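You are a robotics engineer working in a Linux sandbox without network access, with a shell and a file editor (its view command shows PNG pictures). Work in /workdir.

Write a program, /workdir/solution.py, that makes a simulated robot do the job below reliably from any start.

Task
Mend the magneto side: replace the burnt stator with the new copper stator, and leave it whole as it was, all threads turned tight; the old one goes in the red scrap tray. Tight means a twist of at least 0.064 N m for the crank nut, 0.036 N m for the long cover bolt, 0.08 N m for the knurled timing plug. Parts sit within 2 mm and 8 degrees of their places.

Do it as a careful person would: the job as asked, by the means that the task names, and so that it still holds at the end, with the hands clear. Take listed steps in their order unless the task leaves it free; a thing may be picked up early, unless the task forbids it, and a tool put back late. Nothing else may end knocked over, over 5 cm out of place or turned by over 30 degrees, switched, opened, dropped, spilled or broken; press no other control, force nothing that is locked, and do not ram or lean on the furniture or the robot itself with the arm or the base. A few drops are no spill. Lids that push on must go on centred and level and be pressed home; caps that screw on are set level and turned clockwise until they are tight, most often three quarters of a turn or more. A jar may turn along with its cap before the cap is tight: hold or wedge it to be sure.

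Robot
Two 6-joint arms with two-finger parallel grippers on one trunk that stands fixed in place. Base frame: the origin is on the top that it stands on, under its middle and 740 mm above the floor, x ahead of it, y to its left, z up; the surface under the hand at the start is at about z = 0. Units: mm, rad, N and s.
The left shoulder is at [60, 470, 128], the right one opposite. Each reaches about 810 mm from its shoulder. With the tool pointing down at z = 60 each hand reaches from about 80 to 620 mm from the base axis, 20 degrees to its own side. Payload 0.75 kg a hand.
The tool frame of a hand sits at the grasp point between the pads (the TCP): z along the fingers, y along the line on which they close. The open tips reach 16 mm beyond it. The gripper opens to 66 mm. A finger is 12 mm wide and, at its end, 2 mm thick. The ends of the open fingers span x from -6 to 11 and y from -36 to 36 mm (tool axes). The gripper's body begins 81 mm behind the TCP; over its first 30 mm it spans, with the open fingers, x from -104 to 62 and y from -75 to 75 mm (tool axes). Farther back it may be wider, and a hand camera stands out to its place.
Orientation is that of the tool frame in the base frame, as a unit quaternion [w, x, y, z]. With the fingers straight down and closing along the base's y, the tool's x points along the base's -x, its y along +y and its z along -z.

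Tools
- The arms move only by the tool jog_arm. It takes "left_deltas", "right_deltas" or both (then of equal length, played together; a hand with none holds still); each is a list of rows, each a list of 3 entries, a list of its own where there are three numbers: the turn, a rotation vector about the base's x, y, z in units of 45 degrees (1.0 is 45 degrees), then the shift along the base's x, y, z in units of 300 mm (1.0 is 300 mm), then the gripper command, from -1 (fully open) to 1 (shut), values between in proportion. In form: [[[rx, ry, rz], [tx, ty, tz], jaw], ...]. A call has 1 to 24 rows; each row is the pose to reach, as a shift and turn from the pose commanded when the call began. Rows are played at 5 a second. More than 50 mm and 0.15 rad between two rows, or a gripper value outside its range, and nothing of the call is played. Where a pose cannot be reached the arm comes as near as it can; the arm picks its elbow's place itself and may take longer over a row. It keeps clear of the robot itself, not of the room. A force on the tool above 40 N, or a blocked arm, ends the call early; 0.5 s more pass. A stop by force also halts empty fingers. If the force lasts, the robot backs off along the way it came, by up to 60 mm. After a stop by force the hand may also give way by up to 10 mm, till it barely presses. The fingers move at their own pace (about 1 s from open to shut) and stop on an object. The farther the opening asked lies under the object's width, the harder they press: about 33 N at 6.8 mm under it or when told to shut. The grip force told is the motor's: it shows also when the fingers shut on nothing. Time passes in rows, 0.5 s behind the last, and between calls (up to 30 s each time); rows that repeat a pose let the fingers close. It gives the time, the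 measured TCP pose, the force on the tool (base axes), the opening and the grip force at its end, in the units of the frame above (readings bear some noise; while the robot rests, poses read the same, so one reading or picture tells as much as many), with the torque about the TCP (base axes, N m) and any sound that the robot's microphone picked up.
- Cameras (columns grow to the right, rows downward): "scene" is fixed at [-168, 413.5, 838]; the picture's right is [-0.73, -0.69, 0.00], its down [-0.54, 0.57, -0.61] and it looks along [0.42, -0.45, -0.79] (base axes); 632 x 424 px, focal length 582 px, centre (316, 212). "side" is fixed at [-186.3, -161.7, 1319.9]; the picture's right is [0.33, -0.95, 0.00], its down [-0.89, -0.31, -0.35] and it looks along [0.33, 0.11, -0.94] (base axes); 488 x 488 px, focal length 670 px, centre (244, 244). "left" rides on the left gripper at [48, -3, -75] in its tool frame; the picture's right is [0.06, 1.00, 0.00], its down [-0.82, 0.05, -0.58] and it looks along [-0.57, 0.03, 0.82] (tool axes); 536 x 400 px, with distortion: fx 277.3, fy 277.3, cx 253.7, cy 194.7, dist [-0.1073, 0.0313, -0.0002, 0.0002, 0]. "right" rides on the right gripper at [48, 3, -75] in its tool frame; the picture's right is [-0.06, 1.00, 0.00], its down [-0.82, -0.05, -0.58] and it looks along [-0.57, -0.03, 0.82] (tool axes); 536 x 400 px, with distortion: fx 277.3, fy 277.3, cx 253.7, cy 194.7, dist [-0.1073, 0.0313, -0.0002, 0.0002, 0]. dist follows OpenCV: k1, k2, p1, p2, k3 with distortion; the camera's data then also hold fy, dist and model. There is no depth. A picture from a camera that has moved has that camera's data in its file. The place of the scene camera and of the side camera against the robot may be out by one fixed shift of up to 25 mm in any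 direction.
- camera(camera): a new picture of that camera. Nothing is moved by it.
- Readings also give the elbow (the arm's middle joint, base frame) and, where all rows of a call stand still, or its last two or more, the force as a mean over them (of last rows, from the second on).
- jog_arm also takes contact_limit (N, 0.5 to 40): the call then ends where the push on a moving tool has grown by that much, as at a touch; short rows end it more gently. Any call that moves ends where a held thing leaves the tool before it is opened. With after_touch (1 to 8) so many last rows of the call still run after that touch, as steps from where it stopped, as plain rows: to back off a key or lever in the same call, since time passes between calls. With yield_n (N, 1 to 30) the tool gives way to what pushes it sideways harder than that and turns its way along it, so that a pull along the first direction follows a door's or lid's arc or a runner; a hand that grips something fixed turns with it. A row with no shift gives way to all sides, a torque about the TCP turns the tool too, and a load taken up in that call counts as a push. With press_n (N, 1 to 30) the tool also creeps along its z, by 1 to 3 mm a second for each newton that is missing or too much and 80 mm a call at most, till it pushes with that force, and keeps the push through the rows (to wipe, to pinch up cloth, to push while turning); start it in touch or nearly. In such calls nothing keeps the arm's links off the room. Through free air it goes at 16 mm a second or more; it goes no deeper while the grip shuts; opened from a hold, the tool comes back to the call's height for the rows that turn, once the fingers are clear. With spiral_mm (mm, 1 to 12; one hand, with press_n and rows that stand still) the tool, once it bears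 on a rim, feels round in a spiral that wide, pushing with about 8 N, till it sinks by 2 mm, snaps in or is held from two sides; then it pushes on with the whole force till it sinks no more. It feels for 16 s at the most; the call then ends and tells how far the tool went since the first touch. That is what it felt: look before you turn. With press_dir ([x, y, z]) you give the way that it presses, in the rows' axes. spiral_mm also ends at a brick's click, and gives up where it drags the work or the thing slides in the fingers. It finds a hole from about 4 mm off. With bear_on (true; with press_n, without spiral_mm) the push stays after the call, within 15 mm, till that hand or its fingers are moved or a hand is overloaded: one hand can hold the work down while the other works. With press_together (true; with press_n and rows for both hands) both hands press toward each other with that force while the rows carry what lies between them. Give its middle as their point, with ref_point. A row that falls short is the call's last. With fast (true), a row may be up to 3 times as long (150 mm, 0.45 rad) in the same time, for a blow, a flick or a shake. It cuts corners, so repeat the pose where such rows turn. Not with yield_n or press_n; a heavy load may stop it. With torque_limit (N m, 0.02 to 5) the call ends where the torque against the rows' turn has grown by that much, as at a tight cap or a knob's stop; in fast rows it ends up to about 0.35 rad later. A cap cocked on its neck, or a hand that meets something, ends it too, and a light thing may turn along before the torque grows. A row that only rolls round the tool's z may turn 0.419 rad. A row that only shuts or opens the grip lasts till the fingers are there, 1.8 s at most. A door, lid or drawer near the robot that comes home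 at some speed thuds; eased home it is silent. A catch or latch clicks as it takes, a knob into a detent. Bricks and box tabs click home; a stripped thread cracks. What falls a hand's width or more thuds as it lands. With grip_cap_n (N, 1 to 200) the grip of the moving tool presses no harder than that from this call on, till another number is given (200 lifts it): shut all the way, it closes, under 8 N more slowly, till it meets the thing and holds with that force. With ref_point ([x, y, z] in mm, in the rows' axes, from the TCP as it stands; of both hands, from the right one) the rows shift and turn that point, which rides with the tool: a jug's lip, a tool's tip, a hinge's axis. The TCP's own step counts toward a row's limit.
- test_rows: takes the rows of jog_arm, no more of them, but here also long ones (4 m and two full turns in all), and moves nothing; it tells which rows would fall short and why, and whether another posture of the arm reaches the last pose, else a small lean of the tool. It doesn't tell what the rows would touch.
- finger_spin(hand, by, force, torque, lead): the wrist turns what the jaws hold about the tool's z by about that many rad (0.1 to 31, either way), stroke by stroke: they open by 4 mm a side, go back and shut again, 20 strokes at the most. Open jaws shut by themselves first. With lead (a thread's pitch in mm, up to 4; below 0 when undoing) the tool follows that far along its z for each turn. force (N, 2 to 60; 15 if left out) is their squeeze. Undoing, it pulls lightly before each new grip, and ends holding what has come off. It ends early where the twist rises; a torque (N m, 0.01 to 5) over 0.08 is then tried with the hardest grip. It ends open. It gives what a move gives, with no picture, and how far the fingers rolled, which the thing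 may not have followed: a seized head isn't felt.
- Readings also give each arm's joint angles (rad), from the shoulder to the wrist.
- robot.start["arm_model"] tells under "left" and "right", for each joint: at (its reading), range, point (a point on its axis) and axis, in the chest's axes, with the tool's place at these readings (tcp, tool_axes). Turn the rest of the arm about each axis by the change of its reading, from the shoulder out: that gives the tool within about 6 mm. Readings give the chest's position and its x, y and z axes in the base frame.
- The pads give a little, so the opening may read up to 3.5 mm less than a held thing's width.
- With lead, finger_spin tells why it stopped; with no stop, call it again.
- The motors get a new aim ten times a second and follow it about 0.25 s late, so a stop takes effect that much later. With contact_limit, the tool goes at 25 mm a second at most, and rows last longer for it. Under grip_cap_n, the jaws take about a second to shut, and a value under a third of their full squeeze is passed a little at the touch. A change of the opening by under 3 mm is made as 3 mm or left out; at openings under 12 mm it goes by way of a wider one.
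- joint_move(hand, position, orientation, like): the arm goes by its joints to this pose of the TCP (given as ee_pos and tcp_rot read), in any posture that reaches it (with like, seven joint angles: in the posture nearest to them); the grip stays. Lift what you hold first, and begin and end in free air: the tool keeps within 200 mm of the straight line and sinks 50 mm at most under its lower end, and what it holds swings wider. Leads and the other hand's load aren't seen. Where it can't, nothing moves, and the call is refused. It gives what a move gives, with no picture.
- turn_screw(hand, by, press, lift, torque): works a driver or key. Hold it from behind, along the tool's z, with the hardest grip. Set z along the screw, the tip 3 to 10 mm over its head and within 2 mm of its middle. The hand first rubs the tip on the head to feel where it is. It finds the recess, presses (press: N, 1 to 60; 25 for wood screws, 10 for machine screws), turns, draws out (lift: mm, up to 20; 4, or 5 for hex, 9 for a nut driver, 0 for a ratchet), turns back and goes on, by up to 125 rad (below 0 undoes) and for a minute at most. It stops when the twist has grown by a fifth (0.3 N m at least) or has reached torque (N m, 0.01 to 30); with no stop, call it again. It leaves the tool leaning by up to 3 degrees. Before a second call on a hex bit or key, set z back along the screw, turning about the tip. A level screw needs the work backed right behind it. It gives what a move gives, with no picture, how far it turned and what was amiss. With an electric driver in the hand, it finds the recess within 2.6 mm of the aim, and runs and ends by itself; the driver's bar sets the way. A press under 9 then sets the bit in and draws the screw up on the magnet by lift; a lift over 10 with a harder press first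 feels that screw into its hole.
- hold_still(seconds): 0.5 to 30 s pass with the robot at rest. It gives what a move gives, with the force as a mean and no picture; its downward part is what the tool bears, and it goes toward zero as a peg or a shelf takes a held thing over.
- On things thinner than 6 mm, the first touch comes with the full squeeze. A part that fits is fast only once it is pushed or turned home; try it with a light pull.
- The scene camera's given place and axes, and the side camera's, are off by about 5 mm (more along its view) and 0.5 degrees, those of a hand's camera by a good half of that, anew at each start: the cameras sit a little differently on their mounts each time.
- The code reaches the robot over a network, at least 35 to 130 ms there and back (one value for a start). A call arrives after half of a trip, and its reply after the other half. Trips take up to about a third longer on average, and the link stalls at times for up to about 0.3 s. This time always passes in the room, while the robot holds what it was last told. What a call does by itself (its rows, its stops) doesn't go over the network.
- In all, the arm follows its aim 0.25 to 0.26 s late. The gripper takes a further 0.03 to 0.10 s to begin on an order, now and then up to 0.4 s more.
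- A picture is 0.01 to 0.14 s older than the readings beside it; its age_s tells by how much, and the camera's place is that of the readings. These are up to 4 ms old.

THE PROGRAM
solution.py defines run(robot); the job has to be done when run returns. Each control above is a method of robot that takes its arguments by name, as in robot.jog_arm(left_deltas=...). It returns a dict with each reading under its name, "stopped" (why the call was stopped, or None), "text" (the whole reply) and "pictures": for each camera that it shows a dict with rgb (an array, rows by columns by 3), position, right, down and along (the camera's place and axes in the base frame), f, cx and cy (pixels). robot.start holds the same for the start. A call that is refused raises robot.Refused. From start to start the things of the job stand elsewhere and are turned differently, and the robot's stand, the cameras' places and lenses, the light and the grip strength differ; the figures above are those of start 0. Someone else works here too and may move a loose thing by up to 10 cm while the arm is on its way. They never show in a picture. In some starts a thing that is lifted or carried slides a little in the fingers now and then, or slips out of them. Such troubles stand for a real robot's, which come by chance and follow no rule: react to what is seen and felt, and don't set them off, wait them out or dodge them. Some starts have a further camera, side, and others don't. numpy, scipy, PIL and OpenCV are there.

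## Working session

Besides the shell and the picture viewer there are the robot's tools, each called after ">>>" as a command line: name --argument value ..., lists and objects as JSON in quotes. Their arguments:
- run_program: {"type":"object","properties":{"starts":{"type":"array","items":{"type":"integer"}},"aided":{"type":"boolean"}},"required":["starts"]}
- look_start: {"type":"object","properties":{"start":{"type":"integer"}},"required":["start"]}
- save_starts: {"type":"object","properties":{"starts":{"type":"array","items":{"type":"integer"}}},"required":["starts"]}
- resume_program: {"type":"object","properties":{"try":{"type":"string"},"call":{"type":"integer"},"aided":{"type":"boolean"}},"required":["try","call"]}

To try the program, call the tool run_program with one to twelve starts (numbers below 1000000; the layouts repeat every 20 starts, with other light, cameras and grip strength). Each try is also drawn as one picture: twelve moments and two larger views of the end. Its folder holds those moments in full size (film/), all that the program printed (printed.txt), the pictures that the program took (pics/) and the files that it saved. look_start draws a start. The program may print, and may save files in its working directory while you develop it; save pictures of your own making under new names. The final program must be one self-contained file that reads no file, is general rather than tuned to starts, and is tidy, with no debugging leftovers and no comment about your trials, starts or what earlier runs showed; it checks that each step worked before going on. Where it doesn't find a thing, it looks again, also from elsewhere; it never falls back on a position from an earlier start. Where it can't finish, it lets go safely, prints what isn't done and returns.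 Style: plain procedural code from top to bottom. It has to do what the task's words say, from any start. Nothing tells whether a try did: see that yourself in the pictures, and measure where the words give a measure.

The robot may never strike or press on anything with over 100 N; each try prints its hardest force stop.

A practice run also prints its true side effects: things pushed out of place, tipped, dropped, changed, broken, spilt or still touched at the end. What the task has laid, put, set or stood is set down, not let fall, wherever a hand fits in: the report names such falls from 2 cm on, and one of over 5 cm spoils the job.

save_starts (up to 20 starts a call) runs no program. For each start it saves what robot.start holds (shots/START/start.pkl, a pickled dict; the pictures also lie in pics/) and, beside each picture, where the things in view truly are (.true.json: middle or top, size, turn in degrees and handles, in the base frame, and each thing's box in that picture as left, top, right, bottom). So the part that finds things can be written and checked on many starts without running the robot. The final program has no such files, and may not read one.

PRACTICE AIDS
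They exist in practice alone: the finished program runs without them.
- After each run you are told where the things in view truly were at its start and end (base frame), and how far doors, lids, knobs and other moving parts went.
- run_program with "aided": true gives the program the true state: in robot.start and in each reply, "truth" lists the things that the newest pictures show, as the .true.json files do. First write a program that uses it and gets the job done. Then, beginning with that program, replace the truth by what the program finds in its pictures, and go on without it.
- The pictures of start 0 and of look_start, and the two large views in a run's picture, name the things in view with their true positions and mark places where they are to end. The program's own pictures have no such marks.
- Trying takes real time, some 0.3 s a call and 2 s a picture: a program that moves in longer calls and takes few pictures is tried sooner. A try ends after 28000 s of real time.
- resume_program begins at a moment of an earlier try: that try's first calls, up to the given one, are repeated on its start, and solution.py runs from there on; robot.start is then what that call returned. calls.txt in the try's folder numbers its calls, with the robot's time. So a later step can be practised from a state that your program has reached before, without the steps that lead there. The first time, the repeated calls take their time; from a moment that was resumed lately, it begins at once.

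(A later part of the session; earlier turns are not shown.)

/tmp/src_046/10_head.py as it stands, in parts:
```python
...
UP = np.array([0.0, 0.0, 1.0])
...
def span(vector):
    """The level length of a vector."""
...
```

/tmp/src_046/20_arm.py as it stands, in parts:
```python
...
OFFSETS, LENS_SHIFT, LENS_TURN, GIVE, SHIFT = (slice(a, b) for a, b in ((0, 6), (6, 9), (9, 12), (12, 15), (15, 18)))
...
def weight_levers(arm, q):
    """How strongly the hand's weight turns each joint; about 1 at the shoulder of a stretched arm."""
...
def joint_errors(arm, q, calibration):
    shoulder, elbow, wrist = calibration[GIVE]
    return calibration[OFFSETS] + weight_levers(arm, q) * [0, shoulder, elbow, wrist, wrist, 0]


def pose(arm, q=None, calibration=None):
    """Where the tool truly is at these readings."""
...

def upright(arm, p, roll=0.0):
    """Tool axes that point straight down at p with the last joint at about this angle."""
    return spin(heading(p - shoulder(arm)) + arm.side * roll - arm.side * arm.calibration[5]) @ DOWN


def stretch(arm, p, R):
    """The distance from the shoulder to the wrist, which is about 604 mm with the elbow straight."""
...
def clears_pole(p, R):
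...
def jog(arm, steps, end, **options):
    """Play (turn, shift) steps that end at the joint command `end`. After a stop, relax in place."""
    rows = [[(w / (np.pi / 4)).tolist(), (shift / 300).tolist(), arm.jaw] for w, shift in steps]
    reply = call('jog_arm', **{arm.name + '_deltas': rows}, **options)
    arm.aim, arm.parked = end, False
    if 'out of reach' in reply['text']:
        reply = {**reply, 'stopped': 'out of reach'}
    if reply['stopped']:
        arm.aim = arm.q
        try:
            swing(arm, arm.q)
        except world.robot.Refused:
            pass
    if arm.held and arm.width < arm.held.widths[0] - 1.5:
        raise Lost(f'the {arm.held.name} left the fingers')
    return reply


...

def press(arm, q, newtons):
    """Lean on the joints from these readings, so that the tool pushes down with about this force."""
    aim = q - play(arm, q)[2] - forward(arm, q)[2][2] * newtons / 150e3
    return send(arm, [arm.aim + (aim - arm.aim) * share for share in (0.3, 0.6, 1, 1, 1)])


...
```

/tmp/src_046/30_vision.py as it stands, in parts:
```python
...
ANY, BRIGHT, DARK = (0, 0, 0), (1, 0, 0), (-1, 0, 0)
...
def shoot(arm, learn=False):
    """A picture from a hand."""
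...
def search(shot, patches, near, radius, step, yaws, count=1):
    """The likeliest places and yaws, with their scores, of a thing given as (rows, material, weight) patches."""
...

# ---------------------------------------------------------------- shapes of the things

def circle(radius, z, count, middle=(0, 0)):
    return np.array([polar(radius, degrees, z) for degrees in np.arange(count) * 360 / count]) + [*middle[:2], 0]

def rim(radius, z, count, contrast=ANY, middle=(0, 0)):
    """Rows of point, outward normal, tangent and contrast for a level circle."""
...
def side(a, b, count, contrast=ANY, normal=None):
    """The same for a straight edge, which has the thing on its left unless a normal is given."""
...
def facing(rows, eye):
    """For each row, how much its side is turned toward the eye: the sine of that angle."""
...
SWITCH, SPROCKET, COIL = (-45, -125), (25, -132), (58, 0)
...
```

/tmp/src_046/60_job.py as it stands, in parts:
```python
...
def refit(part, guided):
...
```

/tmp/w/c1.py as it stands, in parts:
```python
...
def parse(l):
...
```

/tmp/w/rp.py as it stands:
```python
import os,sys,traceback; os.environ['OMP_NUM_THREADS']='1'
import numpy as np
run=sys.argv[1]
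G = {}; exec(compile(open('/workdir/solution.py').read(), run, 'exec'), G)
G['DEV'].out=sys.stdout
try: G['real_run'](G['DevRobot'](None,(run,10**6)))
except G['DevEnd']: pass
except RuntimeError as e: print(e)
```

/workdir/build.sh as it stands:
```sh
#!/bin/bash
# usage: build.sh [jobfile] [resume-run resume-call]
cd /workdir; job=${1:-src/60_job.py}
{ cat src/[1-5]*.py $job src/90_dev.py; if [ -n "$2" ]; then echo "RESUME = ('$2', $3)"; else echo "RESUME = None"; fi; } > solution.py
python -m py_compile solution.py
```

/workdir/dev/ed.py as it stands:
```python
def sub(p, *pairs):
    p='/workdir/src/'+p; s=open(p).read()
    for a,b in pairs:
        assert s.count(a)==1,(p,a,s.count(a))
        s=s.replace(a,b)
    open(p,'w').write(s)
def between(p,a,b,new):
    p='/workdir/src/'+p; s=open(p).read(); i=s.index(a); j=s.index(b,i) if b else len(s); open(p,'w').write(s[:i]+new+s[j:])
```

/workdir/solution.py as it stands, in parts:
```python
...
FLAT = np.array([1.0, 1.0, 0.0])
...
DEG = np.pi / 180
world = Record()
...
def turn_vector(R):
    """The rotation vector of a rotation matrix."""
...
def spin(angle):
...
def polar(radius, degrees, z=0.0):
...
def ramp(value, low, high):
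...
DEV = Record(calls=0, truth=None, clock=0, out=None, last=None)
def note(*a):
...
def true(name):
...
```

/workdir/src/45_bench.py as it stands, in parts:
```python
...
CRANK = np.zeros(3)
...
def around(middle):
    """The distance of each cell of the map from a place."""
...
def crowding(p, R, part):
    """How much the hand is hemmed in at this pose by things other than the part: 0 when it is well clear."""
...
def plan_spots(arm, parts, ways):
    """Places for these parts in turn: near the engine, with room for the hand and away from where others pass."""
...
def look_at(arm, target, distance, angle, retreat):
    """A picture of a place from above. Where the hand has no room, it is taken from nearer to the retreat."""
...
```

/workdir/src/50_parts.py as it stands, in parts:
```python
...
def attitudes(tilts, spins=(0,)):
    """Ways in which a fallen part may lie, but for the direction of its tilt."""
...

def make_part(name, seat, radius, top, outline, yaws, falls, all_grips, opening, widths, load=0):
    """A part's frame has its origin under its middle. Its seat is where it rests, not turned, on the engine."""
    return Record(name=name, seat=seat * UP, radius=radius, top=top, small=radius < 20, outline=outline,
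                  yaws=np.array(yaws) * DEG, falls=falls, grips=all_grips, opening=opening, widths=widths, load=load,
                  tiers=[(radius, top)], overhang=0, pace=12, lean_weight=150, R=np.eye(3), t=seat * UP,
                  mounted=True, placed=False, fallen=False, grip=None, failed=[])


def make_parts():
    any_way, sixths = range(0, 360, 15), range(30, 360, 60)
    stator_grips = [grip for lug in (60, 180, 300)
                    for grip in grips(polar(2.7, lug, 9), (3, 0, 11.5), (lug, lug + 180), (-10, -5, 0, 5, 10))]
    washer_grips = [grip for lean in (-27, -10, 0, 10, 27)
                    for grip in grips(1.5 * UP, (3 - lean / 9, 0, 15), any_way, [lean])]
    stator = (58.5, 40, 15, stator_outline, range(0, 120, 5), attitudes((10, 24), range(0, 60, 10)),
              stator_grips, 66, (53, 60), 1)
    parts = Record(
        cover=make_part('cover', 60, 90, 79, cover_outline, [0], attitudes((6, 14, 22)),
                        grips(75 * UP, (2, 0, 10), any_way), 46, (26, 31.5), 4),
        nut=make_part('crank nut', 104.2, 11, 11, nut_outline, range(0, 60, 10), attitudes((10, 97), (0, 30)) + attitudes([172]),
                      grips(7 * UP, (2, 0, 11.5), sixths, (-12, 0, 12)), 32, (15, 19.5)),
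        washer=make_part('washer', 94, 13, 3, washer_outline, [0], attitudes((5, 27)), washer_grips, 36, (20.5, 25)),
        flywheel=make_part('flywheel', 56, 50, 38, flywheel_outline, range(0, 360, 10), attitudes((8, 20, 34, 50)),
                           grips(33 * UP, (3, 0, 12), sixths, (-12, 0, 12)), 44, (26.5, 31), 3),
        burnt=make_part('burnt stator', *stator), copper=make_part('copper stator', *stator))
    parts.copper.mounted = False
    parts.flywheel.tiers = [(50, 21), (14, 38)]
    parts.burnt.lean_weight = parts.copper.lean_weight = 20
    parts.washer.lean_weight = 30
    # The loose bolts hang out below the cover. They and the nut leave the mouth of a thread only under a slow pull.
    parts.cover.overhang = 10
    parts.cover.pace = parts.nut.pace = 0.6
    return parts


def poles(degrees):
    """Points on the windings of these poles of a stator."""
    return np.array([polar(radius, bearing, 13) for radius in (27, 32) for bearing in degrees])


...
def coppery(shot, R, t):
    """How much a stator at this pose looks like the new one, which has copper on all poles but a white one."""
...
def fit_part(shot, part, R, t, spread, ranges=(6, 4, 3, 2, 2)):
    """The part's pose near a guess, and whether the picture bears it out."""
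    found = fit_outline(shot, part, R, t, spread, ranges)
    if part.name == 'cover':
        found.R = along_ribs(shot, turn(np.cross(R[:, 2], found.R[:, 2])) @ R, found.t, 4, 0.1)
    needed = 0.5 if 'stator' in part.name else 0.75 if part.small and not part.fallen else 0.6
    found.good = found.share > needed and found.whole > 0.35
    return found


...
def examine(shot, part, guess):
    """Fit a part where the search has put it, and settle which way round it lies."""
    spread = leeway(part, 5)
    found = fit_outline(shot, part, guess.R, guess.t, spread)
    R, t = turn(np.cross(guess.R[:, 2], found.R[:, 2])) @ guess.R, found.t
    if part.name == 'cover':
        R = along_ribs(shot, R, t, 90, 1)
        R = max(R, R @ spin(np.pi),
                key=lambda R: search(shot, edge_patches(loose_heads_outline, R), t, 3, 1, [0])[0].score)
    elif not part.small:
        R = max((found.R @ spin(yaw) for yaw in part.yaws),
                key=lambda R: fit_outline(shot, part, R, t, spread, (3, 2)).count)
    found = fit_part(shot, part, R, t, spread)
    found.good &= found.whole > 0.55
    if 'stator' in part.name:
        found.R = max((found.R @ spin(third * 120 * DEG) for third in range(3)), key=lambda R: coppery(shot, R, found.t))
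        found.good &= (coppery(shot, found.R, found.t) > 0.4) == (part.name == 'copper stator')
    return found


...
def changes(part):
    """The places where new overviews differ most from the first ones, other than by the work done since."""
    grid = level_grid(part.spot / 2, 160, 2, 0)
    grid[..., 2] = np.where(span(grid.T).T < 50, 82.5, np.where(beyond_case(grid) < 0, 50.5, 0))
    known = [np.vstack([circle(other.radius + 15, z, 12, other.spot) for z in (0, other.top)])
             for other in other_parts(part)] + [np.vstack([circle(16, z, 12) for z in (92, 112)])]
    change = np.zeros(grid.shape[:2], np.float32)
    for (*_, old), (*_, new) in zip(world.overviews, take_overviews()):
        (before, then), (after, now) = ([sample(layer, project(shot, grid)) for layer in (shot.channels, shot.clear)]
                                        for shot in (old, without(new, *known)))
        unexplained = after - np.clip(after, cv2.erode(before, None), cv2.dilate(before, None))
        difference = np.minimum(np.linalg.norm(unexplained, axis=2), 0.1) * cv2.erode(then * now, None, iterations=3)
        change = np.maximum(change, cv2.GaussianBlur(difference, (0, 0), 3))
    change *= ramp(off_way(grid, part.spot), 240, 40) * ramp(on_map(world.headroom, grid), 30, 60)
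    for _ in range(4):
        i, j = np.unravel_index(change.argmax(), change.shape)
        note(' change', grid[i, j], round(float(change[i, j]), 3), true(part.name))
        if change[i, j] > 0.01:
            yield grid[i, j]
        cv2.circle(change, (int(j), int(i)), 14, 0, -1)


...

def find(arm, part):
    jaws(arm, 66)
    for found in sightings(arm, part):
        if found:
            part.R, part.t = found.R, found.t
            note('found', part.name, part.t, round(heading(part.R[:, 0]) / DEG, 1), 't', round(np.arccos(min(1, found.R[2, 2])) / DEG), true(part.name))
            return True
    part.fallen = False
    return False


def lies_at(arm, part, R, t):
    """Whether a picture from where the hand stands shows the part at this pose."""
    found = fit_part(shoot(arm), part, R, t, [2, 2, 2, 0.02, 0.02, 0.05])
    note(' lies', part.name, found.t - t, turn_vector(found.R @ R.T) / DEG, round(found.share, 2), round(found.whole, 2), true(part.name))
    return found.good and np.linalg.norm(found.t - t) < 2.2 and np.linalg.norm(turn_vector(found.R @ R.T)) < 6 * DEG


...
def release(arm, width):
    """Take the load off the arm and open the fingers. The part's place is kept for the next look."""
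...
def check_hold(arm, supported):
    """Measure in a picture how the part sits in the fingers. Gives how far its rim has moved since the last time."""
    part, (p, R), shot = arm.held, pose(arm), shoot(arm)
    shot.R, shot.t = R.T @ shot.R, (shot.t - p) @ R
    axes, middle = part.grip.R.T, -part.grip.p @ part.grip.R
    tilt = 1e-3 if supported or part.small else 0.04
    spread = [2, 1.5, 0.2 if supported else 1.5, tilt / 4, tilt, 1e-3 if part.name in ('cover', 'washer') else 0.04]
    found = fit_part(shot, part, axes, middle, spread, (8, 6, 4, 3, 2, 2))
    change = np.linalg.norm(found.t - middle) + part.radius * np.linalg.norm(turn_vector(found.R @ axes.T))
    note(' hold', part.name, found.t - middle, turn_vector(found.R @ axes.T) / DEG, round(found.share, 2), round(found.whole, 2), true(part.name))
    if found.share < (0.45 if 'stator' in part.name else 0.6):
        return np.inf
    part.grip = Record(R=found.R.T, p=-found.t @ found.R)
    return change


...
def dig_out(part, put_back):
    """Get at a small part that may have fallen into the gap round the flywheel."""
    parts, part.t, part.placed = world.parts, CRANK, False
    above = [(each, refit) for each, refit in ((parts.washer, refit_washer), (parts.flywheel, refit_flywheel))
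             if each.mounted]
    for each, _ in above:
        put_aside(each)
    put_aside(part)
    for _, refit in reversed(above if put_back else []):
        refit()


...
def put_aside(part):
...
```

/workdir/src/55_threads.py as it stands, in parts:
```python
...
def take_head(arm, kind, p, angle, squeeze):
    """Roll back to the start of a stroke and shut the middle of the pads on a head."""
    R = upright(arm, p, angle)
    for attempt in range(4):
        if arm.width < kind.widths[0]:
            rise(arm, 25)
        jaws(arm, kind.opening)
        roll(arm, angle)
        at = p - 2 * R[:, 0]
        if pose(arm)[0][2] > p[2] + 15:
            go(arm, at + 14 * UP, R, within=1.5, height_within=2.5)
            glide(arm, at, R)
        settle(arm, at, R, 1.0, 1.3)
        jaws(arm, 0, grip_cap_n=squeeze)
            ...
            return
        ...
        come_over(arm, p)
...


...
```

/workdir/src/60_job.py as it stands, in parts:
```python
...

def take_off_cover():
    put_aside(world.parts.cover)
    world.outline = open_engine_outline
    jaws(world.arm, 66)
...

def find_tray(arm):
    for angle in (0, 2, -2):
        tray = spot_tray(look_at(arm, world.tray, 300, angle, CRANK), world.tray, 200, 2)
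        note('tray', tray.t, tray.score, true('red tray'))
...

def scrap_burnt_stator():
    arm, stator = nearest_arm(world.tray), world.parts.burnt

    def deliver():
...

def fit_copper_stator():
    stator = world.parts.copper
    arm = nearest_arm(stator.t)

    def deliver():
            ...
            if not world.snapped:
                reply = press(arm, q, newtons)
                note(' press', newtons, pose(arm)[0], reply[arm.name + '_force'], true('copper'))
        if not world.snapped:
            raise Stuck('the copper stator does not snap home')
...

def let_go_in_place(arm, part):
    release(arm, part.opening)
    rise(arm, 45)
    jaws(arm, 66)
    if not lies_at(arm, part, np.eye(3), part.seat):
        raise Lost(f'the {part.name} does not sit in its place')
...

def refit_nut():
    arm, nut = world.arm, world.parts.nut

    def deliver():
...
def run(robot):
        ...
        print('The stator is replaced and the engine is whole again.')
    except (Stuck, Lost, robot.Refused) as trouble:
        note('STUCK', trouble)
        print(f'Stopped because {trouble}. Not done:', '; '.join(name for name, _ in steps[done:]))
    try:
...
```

```bash
cd /workdir; d=$(ls -d runs/* | tail -1); echo $d; sed -n '/SWITCH/,$p' $d/log.txt | grep -v "sight\|guess" | cut -c1-170 | head -40
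```

```text
runs/048_start317
[567 950] SWITCH
[572 982] found washer [-95.14 -84.95  -3.3 ] 0.1 t 0 T[-96, -87, 2] y29 t0
[572 982]  grip [ 0.44  0.12 -0.89] -75 4.8
[577 993]  again [-1.05 -1.08  1.84] 0.1 t 0 0.86 0.86
[581 996]  again [-0.3  -0.26  0.53] 0.1 t 0 0.71 0.71
[587 1008] found washer [-96.05 -85.39  -3.75] 0.8 t 0 T[-96, -87, 2] y29 t0
[587 1008]  grip [ 0.44  0.12 -0.89] 106 4.4
[590 1014]  again [3.83 0.08 1.46] 0.8 t 0 0.62 0.62
[595 1022] found washer [-96.01 -85.36  -2.99] 0.8 t 0 T[-96, -87, 2] y29 t0
[595 1022]  grip [ 0.44  0.12 -0.89] -74 3.4
[599 1031]  again [-0.08 -0.7   1.53] 0.8 t 0 0.82 0.82
[613 1049]  again [-0.33 -0.36  0.99] 0.8 t 0 0.73 0.73
[619 1060] found washer [-96.16 -85.22  -3.08] 0.1 t 0 T[-96, -87, 2] y29 t0
[619 1060]  grip [ 0.44  0.12 -0.89] -75 3.1
[623 1069]  again [-0.14 -0.98  1.44] 0.1 t 0 0.8 0.8
[626 1072]  again [0.04 0.06 1.2 ] 0.1 t 0 0.8 0.8
[631 1078] shut washer 22.0 [-103.47  -86.98   16.34] T[-93, -84, 2] y40 t0
[632 1078]  hold washer [ 3.47 -0.21  0.08] [-0. -0. -0.] 0.41 0.32 T[-93, -84, 2] y40 t0
[640 1090]  over washer [ -6.31  -1.77 126.5 ] T[3, 1, 112] y40 t1
[642 1092]  rests washer 16.8 [ -5.8    0.54 125.66] T[4, 4, 112] y40 t1
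[646 1097]  over washer [ -7.    -1.89 125.89] T[2, 1, 111] y40 t1
[648 1099]  rests washer 16.9 [ -5.99   1.18 125.75] T[4, 4, 112] y40 t1
[656 1110]  over washer [ -5.84  -1.58 126.37] T[4, 1, 112] y40 t1
[658 1112]  rests washer 16.9 [ -5.47   0.54 125.72] T[4, 4, 112] y40 t1
[661 1116]  over washer [ -6.76  -0.37 125.87] T[3, 2, 111] y40 t1
[663 1118]  rests washer 16.8 [ -5.72   1.74 125.62] T[4, 5, 112] y40 t1
[669 1125]  over washer [ -7.48  -2.15 126.05] T[2, 1, 112] y39 t1
[671 1128]  rests washer 16.9 [ -7.64  -1.38 125.81] T[2, 1, 111] y39 t1
[691 1154]  over washer [ -7.05  -2.94 125.63] T[2, 0, 111] y39 t1
[692 1156]  rests washer 17.0 [ -6.78  -0.74 125.82] T[3, 2, 111] y40 t1
[693 1157] lifted washer [ -7.21  -1.45 133.93] T[2, 1, 120] y40 t1
[699 1165] down washer 1.4 T[-152, -92, 2] y40 t0
[702 1168] LOST the washer does not go into its place as it is held [-163.24  -92.47   46.84] T[-152, -92, 2] y40 t0
[710 1181] found washer [-151.99  -90.28   -3.65] 0.9 t 0 T[-152, -92, 2] y40 t0
[710 1181]  grip [ 0. -0. -1.] 136 0.0
[714 1187]  again [ 0.36 -0.56  2.16] 0.9 t 0 0.93 0.93
[717 1190]  again [ 0.14 -0.16  0.55] 0.8 t 0 0.75 0.75
[723 1198] found washer [-152.15  -90.33   -3.37] 0.2 t 0 T[-152, -92, 2] y40 t0
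[723 1198]  grip [ 0.  0. -1.] -120 0.0
[727 1204]  again [-1.29 -0.33  0.32] 0.2 t 0 0.77 0.77
```

```bash
cd /workdir; sed -n '/^\[727/,$p' runs/048_start317/log.txt | grep -v "sight\|guess" | cut -c1-170 | head -20; cat > /tmp/w/tr.py <<'EOF'
import os,sys,pickle; os.environ['OMP_NUM_THREADS']='1'
import numpy as np
run=sys.argv[1]; rng=[tuple(map(int,a.split('-'))) for a in sys.argv[2:]]
src=open(f'/workdir/runs/{run}/solution.py').read()
G={}; exec(compile(src,run,'exec'),G); G['RESUME']=(run,10**6)
os.chdir('/tmp/w'); D=G['DEV']; W=G['world']
R0=G['DevRobot']; 
class R(R0):
    def __getattr__(self,name):
        f=R0.__getattr__(self,name)
        def g(**k):
            if any(a<=D.calls<=b for a,b in rng) and hasattr(W,'arm'):
                fr=sys._getframe(2); names=[]
                while fr and len(names)<6: names.append(fr.f_code.co_name); fr=fr.f_back
                print('   ',G['pose'](W.arm)[0], D.last[W.arm.name+'_force'] if W.arm.name+'_force' in D.last else '', '-> %d'%(D.calls+1), name, [n for n in names if n not in('jog','send')][:3])
            return f(**k)
        return g
G['DevRobot']=R
try: G['run'](None)
except G['DevEnd']: pass
EOF
python /tmp/w/tr.py 048_start317 580-585 712-722 2>&1 | head -40
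```

```text
[727 1204]  again [-1.29 -0.33  0.32] 0.2 t 0 0.77 0.77
[730 1206]  again [ 0.23 -0.14  1.08] 0.2 t 0 0.75 0.75
[736 1215] found washer [-152.21  -90.29   -4.  ] 0.0 t 0 T[-152, -92, 2] y40 t0
[736 1215]  grip [ 0. -0. -1.] 90 0.1
[740 1222]  again [ 1.19 -1.45  2.41] 0.0 t 0 0.91 0.91
[743 1225]  again [-0.26 -0.08  0.83] 0.0 t 0 0.86 0.86
[747 1230] shut washer 23.6 [-148.02  -91.72   17.09] T[-152, -92, 2] y39 t0
[748 1230]  hold washer [ 0.5  -0.15  0.07] [0. 0. 0.] 0.73 0.59 T[-152, -92, 2] y39 t0
[758 1244]  over washer [  3.07   0.27 127.02] T[-1, 0, 112] y39 t0
[764 1251]  rests washer -0.0 [  4.15   0.29 110.54] T[0, 1, 96] y39 t1
[772 1261]  pinch 23.6 [  4.16  -0.13 111.2 ] T[0, 0, 96] y39 t0
[774 1263] DONE
    [-109.81  -90.01   27.96] [0.4, -4.0, -2.6] -> 581 camera ['shoot', 'grip_loose', 'pick_up']
    [-109.81  -90.01   27.96]  -> 582 jog_arm ['glide', 'grip_loose', 'pick_up']
    [-124.89  -91.7    58.96] [-2.5, 8.4, -3.9] -> 583 jog_arm ['jaws', 'find', 'pick_up']
    [-124.98  -91.46   58.98] [-1.0, 3.1, -3.8] -> 584 jog_arm ['glide', 'travel', 'look_at']
    [-126.41  -89.87  178.98] [0.0, -2.6, -5.2] -> 585 jog_arm ['glide', 'travel', 'look_at']
    [-101.95  -97.18  208.62] [0.3, -7.9, -5.3] -> 586 jog_arm ['glide', 'travel', 'look_at']
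    [-149.95  -88.79  179.8 ] [1.1, -6.1, -2.9] -> 713 jog_arm ['glide', 'travel', 'grip_loose']
    [-150.23  -88.28   61.55] [0.2, -1.2, 2.1] -> 714 camera ['shoot', 'grip_loose', 'pick_up']
    [-150.23  -88.28   61.55]  -> 715 jog_arm ['jaws', 'grip_loose', 'pick_up']
    [-150.23  -88.29   61.48] [-0.1, -1.7, 2.5] -> 716 jog_arm ['glide', 'go', 'grip_loose']
    [-149.66  -88.4    29.36] [1.1, -3.7, 0.4] -> 717 camera ['shoot', 'grip_loose', 'pick_up']
    [-149.66  -88.4    29.36]  -> 718 jog_arm ['glide', 'grip_loose', 'pick_up']
    [-149.96  -87.44   64.27] [0.1, 0.7, -4.7] -> 719 jog_arm ['jaws', 'find', 'pick_up']
    [-149.3   -87.25   64.25] [0.3, 7.8, -2.6] -> 720 jog_arm ['glide', 'travel', 'look_at']
    [-149.21  -87.21  180.27] [0.7, -0.1, -2.2] -> 721 jog_arm ['glide', 'travel', 'look_at']
    [-148.24 -105.63  179.68] [-0.4, 9.5, 2.3] -> 722 jog_arm ['glide', 'travel', 'look_at']
    [-148.44 -105.13  156.33] [0.2, 1.3, 2.3] -> 723 camera ['shoot', 'look_at', 'sightings']
```

```bash
cd /workdir; cat > /tmp/w/e6.py <<'EOF'
exec(open('/workdir/dev/ed.py').read())
sub('50_parts.py',
("""    needed = 0.5 if 'stator' in part.name else 0.75 if part.small and not part.fallen else 0.6
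    found.good = found.share > needed and found.whole > 0.35
""", """    found.good = found.share > part.least_share and found.whole > 0.35
"""),
("""    found.good &= found.whole > 0.55
""", """    found.good = found.whole > 0.55 and found.share > (0.75 if part.small and not part.fallen else 0.6)
"""),
("if found.share < (0.45 if 'stator' in part.name else 0.6):", "if found.share < part.least_share:"),
("pace=12, lean_weight=150, R=np.eye(3), t=seat * UP,\n                  mounted=True,", "pace=12, lean_weight=150, least_share=0.6,\n                  R=np.eye(3), t=seat * UP, mounted=True,"),
("""    parts.burnt.lean_weight = parts.copper.lean_weight = 20
    parts.washer.lean_weight = 30
""", """    # These have faint outlines, and may well be gripped with a leaning hand.
    for part in (parts.washer, parts.burnt, parts.copper):
        part.least_share, part.lean_weight = 0.45, 30 if part.small else 20
"""))
EOF
python /tmp/w/e6.py; ./build.sh; python - <<'EOF'
import glob,re,numpy as np,collections
D=collections.defaultdict(list)
for f in sorted(glob.glob('/workdir/runs/039_*/log.txt')+glob.glob('/workdir/runs/047_*/log.txt')):
    L=open(f).read().split('\n')
    for i,l in enumerate(L):
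        m=re.search(r'found (washer|crank nut) ',l)
        if m:
            g=[re.search(r'([\d.]+) ([\d.]+) \d+ True',x) for x in L[i-4:i] if 'guess' in x and 'True' in x]
            if g: D[m[1]].append(max(float(x[1]) for x in g))
for k,v in D.items(): print(k,np.sort(v))
EOF
```

```text
Traceback (most recent call last):
  File "<stdin>", line 9, in <module>
  File "<stdin>", line 9, in <genexpr>
TypeError: 'NoneType' object is not subscriptable
```

```bash
cd /workdir; python - <<'EOF'
import glob,re,numpy as np,collections
D=collections.defaultdict(list)
for f in sorted(glob.glob('/workdir/runs/04[3-8]_*/log.txt')):
    L=open(f).read().split('\n')
    for i,l in enumerate(L):
        m=re.search(r'found (washer|crank nut) \[.* (\S+)\s*\] \S+ t 0 T\[.*, (2|6)\]',l)
        if m:
            g=[re.search(r't 0 ([\d.]+) ([\d.]+) \d+ True',x) for x in L[i-2:i]]
            g=[x for x in g if x]
            if g: D[m[1]].append(max(float(x[1]) for x in g))
for k,v in D.items(): print(k,len(v),np.sort(v)[:25], np.median(v))
EOF
```

```text
washer 74 [0.77 0.8  0.82 0.82 0.82 0.82 0.83 0.83 0.83 0.85 0.86 0.89 0.91 0.91
 0.91 0.91 0.91 0.91 0.91 0.93 0.93 0.93 0.93 0.93 0.95] 1.0
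crank nut 18 [0.84 0.85 0.89 0.89 0.9  0.9  0.9  0.92 0.93 0.95 0.95 0.95 0.95 0.97
 0.97 0.98 1.   1.  ] 0.94
```

```bash
cd /workdir; python - <<'EOF'
import glob,re,numpy as np,collections
D=collections.defaultdict(list); S=collections.defaultdict(list)
for f in sorted(glob.glob('/workdir/runs/039_*/log.txt')+glob.glob('/workdir/runs/047_*/log.txt')):
    cur=[]
    for l in open(f):
        m=re.search(r'  twist (\S+) (\S+) (\S+) (\S+)',l)
        if m: cur.append([float(x) for x in m.groups()])
        m=re.search(r' tight ([a-z ]+) left (\S+)',l)
        if m: D[m[1]].append(cur[-1]+[float(m[2]),len(cur)]); S[m[1]]+=cur; cur=[]
np.set_printoptions(precision=2,suppress=True,linewidth=200)
for k,v in D.items():
    v=np.array(v); s=np.array(S[k]); print(k,len(v),'twist',v[:,0].min(),v[:,0].mean().round(3),v[:,0].max(),'moment',np.sort(v[:,1])[:5],v[:,1].mean().round(3),v[:,1].std().round(3),'left',v[:,4].min(),v[:,4].max(),'steps',v[:,5].max(),'fit',np.polyfit(s[:,0],s[:,1],1))
EOF
grep -h heard runs/039_*/log.txt runs/047_*/log.txt | sed 's/\[.*\] //' | sort | uniq -c
```

```text
crank nut 22 twist 0.19 0.209 0.26 moment [0.11 0.11 0.11 0.11 0.13] 0.167 0.039 left -0.7 -0.2 steps 12.0 fit [0.79 0.01]
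cover bolt 66 twist 0.14 0.174 0.22 moment [0.06 0.07 0.07 0.08 0.08] 0.118 0.027 left -0.3 1.0 steps 5.0 fit [ 0.68 -0.  ]
timing plug 22 twist 0.2 0.247 0.3 moment [0.1  0.11 0.15 0.15 0.15] 0.198 0.052 left 0.0 0.0 steps 6.0 fit [0.74 0.02]
     24 heard: pop
     24 heard: snap
      1 heard: thud
```

```bash
cd /workdir; cat > final.sh <<'EOF'
#!/bin/bash
# the program without the development notes
cd /workdir; cat src/[1-6]*.py | grep -v "^ *note(\|: note(" > solution.py; python -m py_compile solution.py
grep -n "note(\|true(\|DEV" solution.py; awk 'length>120{print FILENAME": "FNR": "length}' solution.py; wc -l solution.py
EOF
chmod +x final.sh; ./final.sh; awk 'length>120{print FNR": "$0}' solution.py; python -m pyflakes solution.py 2>&1 | head; python - <<'EOF'
import ast,re
s=open('/workdir/solution.py').read(); t=ast.parse(s)
names=[n.name for n in t.body if isinstance(n,(ast.FunctionDef,ast.ClassDef))]+[x.id for n in t.body if isinstance(n,ast.Assign) for tg in n.targets for x in ast.walk(tg) if isinstance(x,ast.Name)]
used=[x.id for x in ast.walk(t) if isinstance(x,ast.Name) and isinstance(x.ctx,ast.Load)]
print('unused globals',[n for n in names if n not in used])
for f in ast.walk(t):
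    if isinstance(f,ast.FunctionDef):
        st={x.id for x in ast.walk(f) if isinstance(x,ast.Name) and isinstance(x.ctx,ast.Store)}|{a.arg for a in f.args.args}
        ld={x.id for x in ast.walk(f) if isinstance(x,ast.Name) and isinstance(x.ctx,ast.Load)}
        if st-ld-{'_'}: print(f.name,'unused',st-ld-{'_'})
        sh=st&set(names)
        if sh: print(f.name,'shadows',sh)
print('no docstring',[f.name for f in t.body if isinstance(f,ast.FunctionDef) and not ast.get_docstring(f) and len(f.body)>3])
EOF
```

```text
solution.py: 723: 121
solution.py: 961: 125
solution.py: 975: 124
solution.py: 1081: 129
solution.py: 1166: 121
solution.py: 1205: 121
solution.py: 1207: 122
solution.py: 1283: 121
solution.py: 1644: 121
1871 solution.py
723:     edges = [hexagon if above > 0.1 else near(hexagon, eye, -0.4 * above), flange if above < -0.1 else near(flange, eye)]
961:             fits = np.minimum(fits, around(spot) - max(other.radius + part.radius + 25, other.radius + 50, part.radius + 50))
975:     plan = max((plan_spots(arm, order, ways) for arm in arms for order in permutations(parts)), key=lambda plan: plan.merit)
1081:         nut=make_part('crank nut', 104.2, 11, 11, nut_outline, range(0, 60, 10), attitudes((10, 97), (0, 30)) + attitudes([172]),
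1166:         found.R = max((found.R @ spin(third * 120 * DEG) for third in range(3)), key=lambda R: coppery(shot, R, found.t))
1205:     """Pictures of the ways of the nut and the washer. Such a part, if it falls, is too plain to be told by its shape."""
1207:     return [(target, angle, look_at(world.arm, target, 300, angle, CRANK)) for target in targets for angle in (-1.5, 1.5)]
1283:     return wrist + 6 * ramp(stretch(arm, p + 50 * UP, R), 555, 605) + crowding(p, R, part) + 10 * (not clears_pole(p, R))
1644:     """Add pictures from all over the bench to these, until they show the tray and the new stator. Gives their places."""
python3.13: No module named pyflakes
unused globals ['run']
joint_errors shadows {'shoulder'}
readings_for shadows {'near'}
upright shadows {'roll'}
search unused {'total'}
search shadows {'near'}
engine_in shadows {'near'}
dig_out shadows {'refit'}
take_head unused {'attempt'}
spot_tray shadows {'near'}
fit_copper_stator unused {'reply'}
deliver unused {'reply'}
no docstring ['closed_engine_outline', 'flywheel_outline', 'stator_outline', 'begin', 'make_parts', 'find', 'take_off_cover', 'take_off_nut', 'scrap_burnt_stator', 'fit_copper_stator', 'let_go_in_place', 'refit_nut', 'run']
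```

```bash
cd /workdir; cat > /tmp/w/e7.py <<'EOF'
exec(open('/workdir/dev/ed.py').read())
import re
p='/workdir/src/30_vision.py'; s=open(p).read()
s=re.sub(r'\bfar\(', 'far_side(', s); s=re.sub(r'(?<![\w.])near\(', 'near_side(', s); open(p,'w').write(s)
sub('20_arm.py',
("""    shoulder, elbow, wrist = calibration[GIVE]
    return calibration[OFFSETS] + weight_levers(arm, q) * [0, shoulder, elbow, wrist, wrist, 0]
""", """    upper, lower_arm, wrist = calibration[GIVE]
    return calibration[OFFSETS] + weight_levers(arm, q) * [0, upper, lower_arm, wrist, wrist, 0]
""".replace('upper','at_shoulder').replace('lower_arm','at_elbow').replace('wrist','at_wrist')),
("def upright(arm, p, roll=0.0):", "def upright(arm, p, angle=0.0):"),
("arm.side * roll - arm.side * arm.calibration[5]", "arm.side * (angle - arm.calibration[5])"))
sub('30_vision.py',
("""    edges = [hexagon if above > 0.1 else near_side(hexagon, eye, -0.4 * above), flange if above < -0.1 else near_side(flange, eye)]
""", """    edges = [hexagon if above > 0.1 else near_side(hexagon, eye, -0.4 * above),
             flange if above < -0.1 else near_side(flange, eye)]
"""),
("""    edges = [far_side(rim(9.61, 72.77, 16, (0, -1, 0), SWITCH), eye), far_side(rim(12.18, 86, 20, (0, 0, 1), SPROCKET), eye),
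             rim(6.96""", """    edges = [far_side(rim(9.61, 72.77, 16, (0, -1, 0), SWITCH), eye),
             far_side(rim(12.18, 86, 20, (0, 0, 1), SPROCKET), eye), rim(6.96"""),
("""        edges += [near_side(side(corner, corner - 8 * UP, 5, ANY, corner * FLAT / 10), eye, -0.3) for corner in corners]
""", """        edges += [near_side(side(at, at - 8 * UP, 5, ANY, at * FLAT / 10), eye, -0.3) for at in corners]
"""),
("""def far_side(rows, eye, slack=0.05):
    return rows[facing(rows, eye) < slack]
""", """def far_side(rows, eye):
    return rows[facing(rows, eye) < 0.05]
"""),
("# ---------------------------------------------------------------- shapes of the things\n",
 "# ---------------------------------------------------------------- shapes of the things\n\n# An outline gives the edges of a thing that can be seen from an eye, both in the thing's own frame.\n"))
sub('45_bench.py',
("""            fits = np.minimum(fits, around(spot) - max(other.radius + part.radius + 25, other.radius + 50, part.radius + 50))
""", """            apart = max(other.radius + part.radius + 25, other.radius + 50, part.radius + 50)
            fits = np.minimum(fits, around(spot) - apart)
"""),
("""    plan = max((plan_spots(arm, order, ways) for arm in arms for order in permutations(parts)), key=lambda plan: plan.merit)
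""", """    plans = [plan_spots(arm, order, ways) for arm in arms for order in permutations(parts)]
    plan = max(plans, key=lambda plan: plan.merit)
"""))
between('50_parts.py', 'def make_part(', 'def poles(', '''def make_part(name, outline, **facts):
    """All that is kept about a part. Its frame has its origin under its middle; R and t give its present pose.

    seat: where it rests, not turned, on the engine. radius, top, tiers, overhang: its bulk. load: its weight in N.
    yaws, falls: how it may stand and how it may lie. least_share: how much of its outline has to be seen.
    grips, lean_weight: the ways to take it, and how much a leaning hand counts against one.
    opening, widths: the opening to come with and those that show a hold. pace: the step in which it is drawn off.
    """
    usual = dict(small=facts['radius'] < 20, tiers=[(facts['radius'], facts['top'])], overhang=0, load=0,
                 least_share=0.6, lean_weight=150, pace=12, R=np.eye(3), t=facts['seat'],
                 mounted=True, placed=False, fallen=False, grip=None, failed=[])
    return Record(name=name, outline=outline, **{**usual, **facts})


def make_parts():
    """The loose bolts hang out below the cover. They and the nut leave a thread's mouth only under a slow pull."""
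    any_way, sixths = range(0, 360, 15), range(30, 360, 60)
    stator = dict(seat=58.5 * UP, radius=40, top=15, load=1, yaws=np.arange(0, 120, 5) * DEG,
                  falls=attitudes((10, 24), range(0, 60, 10)), least_share=0.45,
                  grips=[grip for lug in (60, 180, 300)
                         for grip in grips(polar(2.7, lug, 9), (3, 0, 11.5), (lug, lug + 180), (-10, -5, 0, 5, 10))],
                  lean_weight=20, opening=66, widths=(53, 60))
    return Record(
        cover=make_part('cover', cover_outline, seat=60 * UP, radius=90, top=79, overhang=10, load=4,
                        yaws=[0.0], falls=attitudes((6, 14, 22)),
                        grips=grips(75 * UP, (2, 0, 10), any_way), opening=46, widths=(26, 31.5), pace=0.6),
        nut=make_part('crank nut', nut_outline, seat=104.2 * UP, radius=11, top=11,
                      yaws=np.arange(0, 60, 10) * DEG, falls=attitudes((10, 97), (0, 30)) + attitudes([172]),
                      grips=grips(7 * UP, (2, 0, 11.5), sixths, (-12, 0, 12)), opening=32, widths=(15, 19.5), pace=0.6),
        washer=make_part('washer', washer_outline, seat=94 * UP, radius=13, top=3,
                         yaws=[0.0], falls=attitudes((5, 27)), least_share=0.45,
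                         grips=[grip for lean in (-27, -10, 0, 10, 27)
                                for grip in grips(1.5 * UP, (3 - lean / 9, 0, 15), any_way, [lean])],
                         lean_weight=30, opening=36, widths=(20.5, 25)),
        flywheel=make_part('flywheel', flywheel_outline, seat=56 * UP, radius=50, top=38, tiers=[(50, 21), (14, 38)],
                           load=3, yaws=np.arange(0, 360, 10) * DEG, falls=attitudes((8, 20, 34, 50)),
                           grips=grips(33 * UP, (3, 0, 12), sixths, (-12, 0, 12)), opening=44, widths=(26.5, 31)),
        burnt=make_part('burnt stator', stator_outline, **stator),
        copper=make_part('copper stator', stator_outline, mounted=False, **stator))


''')
sub('50_parts.py',
("""        found.R = max((found.R @ spin(third * 120 * DEG) for third in range(3)), key=lambda R: coppery(shot, R, found.t))
""", """        thirds = [found.R @ spin(degrees * DEG) for degrees in (0, 120, 240)]
        found.R = max(thirds, key=lambda R: coppery(shot, R, found.t))
"""),
('''    """Pictures of the ways of the nut and the washer. Such a part, if it falls, is too plain to be told by its shape."""
''', '''    """Pictures along the ways of the nut and the washer, which are too plain to be told by shape if they fall."""
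'''),
("    return [(target, angle, look_at(world.arm, target, 300, angle, CRANK)) for target in targets for angle in (-1.5, 1.5)]",
 "    return [look_at(world.arm, target, 300, angle, CRANK) for target in targets for angle in (-1.5, 1.5)]"),
("for (*_, old), (*_, new) in zip(", "for old, new in zip("),
("""    return wrist + 6 * ramp(stretch(arm, p + 50 * UP, R), 555, 605) + crowding(p, R, part) + 10 * (not clears_pole(p, R))
""", """    elbow = 6 * ramp(stretch(arm, p + 50 * UP, R), 555, 605)
    return wrist + elbow + crowding(p, R, part) + 10 * (not clears_pole(p, R))
"""),
("""    above = [(each, refit) for each, refit in ((parts.washer, refit_washer), (parts.flywheel, refit_flywheel))
             if each.mounted]
""", """    above = [(each, put_on) for each, put_on in ((parts.washer, refit_washer), (parts.flywheel, refit_flywheel))
             if each.mounted]
"""),
("""    for _, refit in reversed(above if put_back else []):
        refit()
""", """    for _, put_on in reversed(above if put_back else []):
        put_on()
"""),
("""def find(arm, part):
""", '''def find(arm, part):
    """Look for a loose part and keep its pose. Whether it was found."""
'''),
('''def lies_at(arm, part, R, t):
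    """Whether a picture from where the hand stands shows the part at this pose."""
    found = fit_part(shoot(arm), part, R, t, [2, 2, 2, 0.02, 0.02, 0.05])
    note(' lies', part.name, found.t - t, turn_vector(found.R @ R.T) / DEG, round(found.share, 2), round(found.whole, 2), true(part.name))
    return found.good and np.linalg.norm(found.t - t) < 2.2 and np.linalg.norm(turn_vector(found.R @ R.T)) < 6 * DEG
''', '''def is_seated(arm, part):
    """Whether a picture from where the hand stands shows the part in its place on the engine."""
    found = fit_part(shoot(arm), part, np.eye(3), part.seat, [2, 2, 2, 0.02, 0.02, 0.05])
    note(' lies', part.name, found.t - part.seat, turn_vector(found.R) / DEG, round(found.share, 2), round(found.whole, 2), true(part.name))
    return found.good and np.linalg.norm(found.t - part.seat) < 2.2 and np.linalg.norm(turn_vector(found.R)) < 6 * DEG
'''))
sub('55_threads.py', ("    for attempt in range(4):\n        if arm.width < kind", "    for _ in range(4):\n        if arm.width < kind"))
sub('60_job.py',
('''"""Add pictures from all over the bench to these, until they show the tray and the new stator. Gives their places."""''',
 '''"""Add pictures of the bench to these until they show the tray and the new stator. Gives the places of both."""'''),
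("""                reply = press(arm, q, newtons)
                note(' press', newtons, pose(arm)[0], reply[arm.name + '_force'], true('copper'))
""", """                press(arm, q, newtons)
                note(' press', newtons, pose(arm)[0], DEV.last[arm.name + '_force'], true('copper'))
"""),
("if not lies_at(arm, part, np.eye(3), part.seat):", "if not is_seated(arm, part):"),
("def take_off_cover():\n", 'def take_off_cover():\n    """The cover is carried by its timing plug."""\n'),
("def find_tray(arm):\n", 'def find_tray(arm):\n    """Look for the tray anew, since it may have been moved."""\n'),
("def scrap_burnt_stator():\n", 'def scrap_burnt_stator():\n    """Pull the burnt stator off, set it down in the tray and see that it lies there."""\n'),
("def fit_copper_stator():\n", 'def fit_copper_stator():\n    """Set the copper stator on its place and press ever harder until it is heard to snap home."""\n'),
("def let_go_in_place(arm, part):\n", 'def let_go_in_place(arm, part):\n    """Let go of a part on the engine and see that it sits in its place."""\n'),
("def refit_nut():\n", 'def refit_nut():\n    """Set the nut on its thread with the wrist at the start of a stroke, and do it up."""\n'),
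("""    except (Stuck, Lost, robot.Refused) as trouble:
        note('STUCK', trouble)
""", """    except Exception as trouble:
        note('STUCK', trouble, traceback.format_exc())
"""))
EOF
python /tmp/w/e7.py && ./final.sh; grep -n "at_shoulder" solution.py; sed -n '/^def make_arm/,/^def forward/p;/^def handle/,/^def put_aside/p' solution.py | head -70
```

```text
1890 solution.py
137:    at_shoulder, at_elbow, at_wrist = calibration[GIVE]
138:    return calibration[OFFSETS] + weight_levers(arm, q) * [0, at_shoulder, at_elbow, at_wrist, at_wrist, 0]
def make_arm(start, name):
    """All that is kept about one arm, beginning with its nominal model in the base frame."""
    model, picture = start['arm_model'][name], start['pictures'][name]
    chest, middle = nearest_rotation(np.array(start['chest axes']).T), np.array(start['chest position'])
    axes = np.array(model['axis'])[JOINTS] @ chest.T
    tool = from_quaternion(start[name + '_tcp_rot'])
    lens_R, lens_t = camera_place(picture)
    return Record(name=name, side=1 if name == 'left' else -1, zero=np.array(model['at'])[JOINTS],
                  points=np.array(model['point'])[JOINTS] @ chest.T + middle,
                  axes=axes / np.linalg.norm(axes, axis=1)[:, None],
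                  tcp=chest @ model['tcp'] + middle, tool=chest @ nearest_rotation(np.array(model['tool_axes']).T),
                  lens_R=tool.T @ lens_R, lens_t=(lens_t - start[name + '_ee_pos']) @ tool,
                  calibration=np.zeros(18), expected=np.zeros(18), spread=CALIBRATION_SPREAD.copy(), views=[],
                  jaw=-1.0, load=0.0, held=None, parked=False)


def forward(arm, q):
def handle(arm, part, goal, deliver):
    """Pick a part up and deliver it. If it is missed or slips out, look for it and begin again."""
    to_crank, felt_for = span(goal[1]) < 20, False
    for _ in range(12):
        try:
            if arm.held or pick_up(arm, part, goal):
                if not arm.held:
                    continue
                if span(part.t) < 20:
                    lift_off(arm)
                else:
                    draw_back(arm)
                if tumbled(part):
                    turn_over(arm, part)
                elif to_crank and (part.t[2] > 10 or part.R[2, 2] < 0.99):
                    set_down(arm, part.spot)
                else:
                    return deliver()
            elif span(part.t) < 20 and not part.small and not felt_for:
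                part.mounted = felt_for = True
            elif part.small and world.parts.flywheel.mounted:
                dig_out(part, to_crank)
            else:
                raise Stuck(f'the {part.name} was not found')
        except Lost as trouble:
            release(arm, 66)
            # A small part on the crank is hard to see, but easy to feel.
            part.mounted = part.small and span(part.t) < 80
            rise(arm, 20)
    raise Stuck(f'the {part.name} could not be moved')


def put_aside(part):
```

```bash
cd /workdir; cat > /tmp/w/e8.py <<'EOF'
exec(open('/workdir/dev/ed.py').read())
sub('50_parts.py',
("""            release(arm, 66)
            # A small""", """            print(f'Taking the {part.name} anew, because {trouble}.')
            release(arm, 66)
            # A small"""),
("""                elif to_crank and (part.t[2] > 10 or part.R[2, 2] < 0.99):
""", """                elif to_crank and (part.t[2] > 10 or part.R[2, 2] < 0.99):
                    # Only a part that stood on the bench is held truly enough to go over the crank.
"""),
("""    to_crank, felt_for = span(goal[1]) < 20, False
""", """    to_crank, felt_for = span(goal[1]) < 20, False
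"""),
('''"""Pick a part up and deliver it. If it is missed or slips out, look for it and begin again."""''',
 '''"""Pick a part up and deliver it to a goal (R, t). If it is missed or slips out, look for it and begin again."""'''),
("f'the {arm.held.name} left the fingers'" , "f'the {arm.held.name} left the fingers'") if False else ("def put_aside(part):\n", 'def put_aside(part):\n'))
EOF
python /tmp/w/e8.py; sed -i "s/raise Lost(f'the {arm.held.name} left the fingers')/raise Lost(f'the {arm.held.name} left the fingers')/" src/20_arm.py; sed -i "s/print(f'Taking the {part.name} anew, because {trouble}.')/print(f'Trying again, because {trouble}.')/" src/50_parts.py
./build.sh; python /tmp/w/rp.py 047_start300 | tail -3 | cut -c1-150; ./final.sh; rm -rf /tmp/src_049; cp -r src /tmp/src_049
```

```text
Stopped because replay differs at 389: jog_arm for joint_move. Not done: take off the washer; take off the flywheel; put the burnt stator in the scrap
replay differs at 396: jog_arm for camera
1892 solution.py
```

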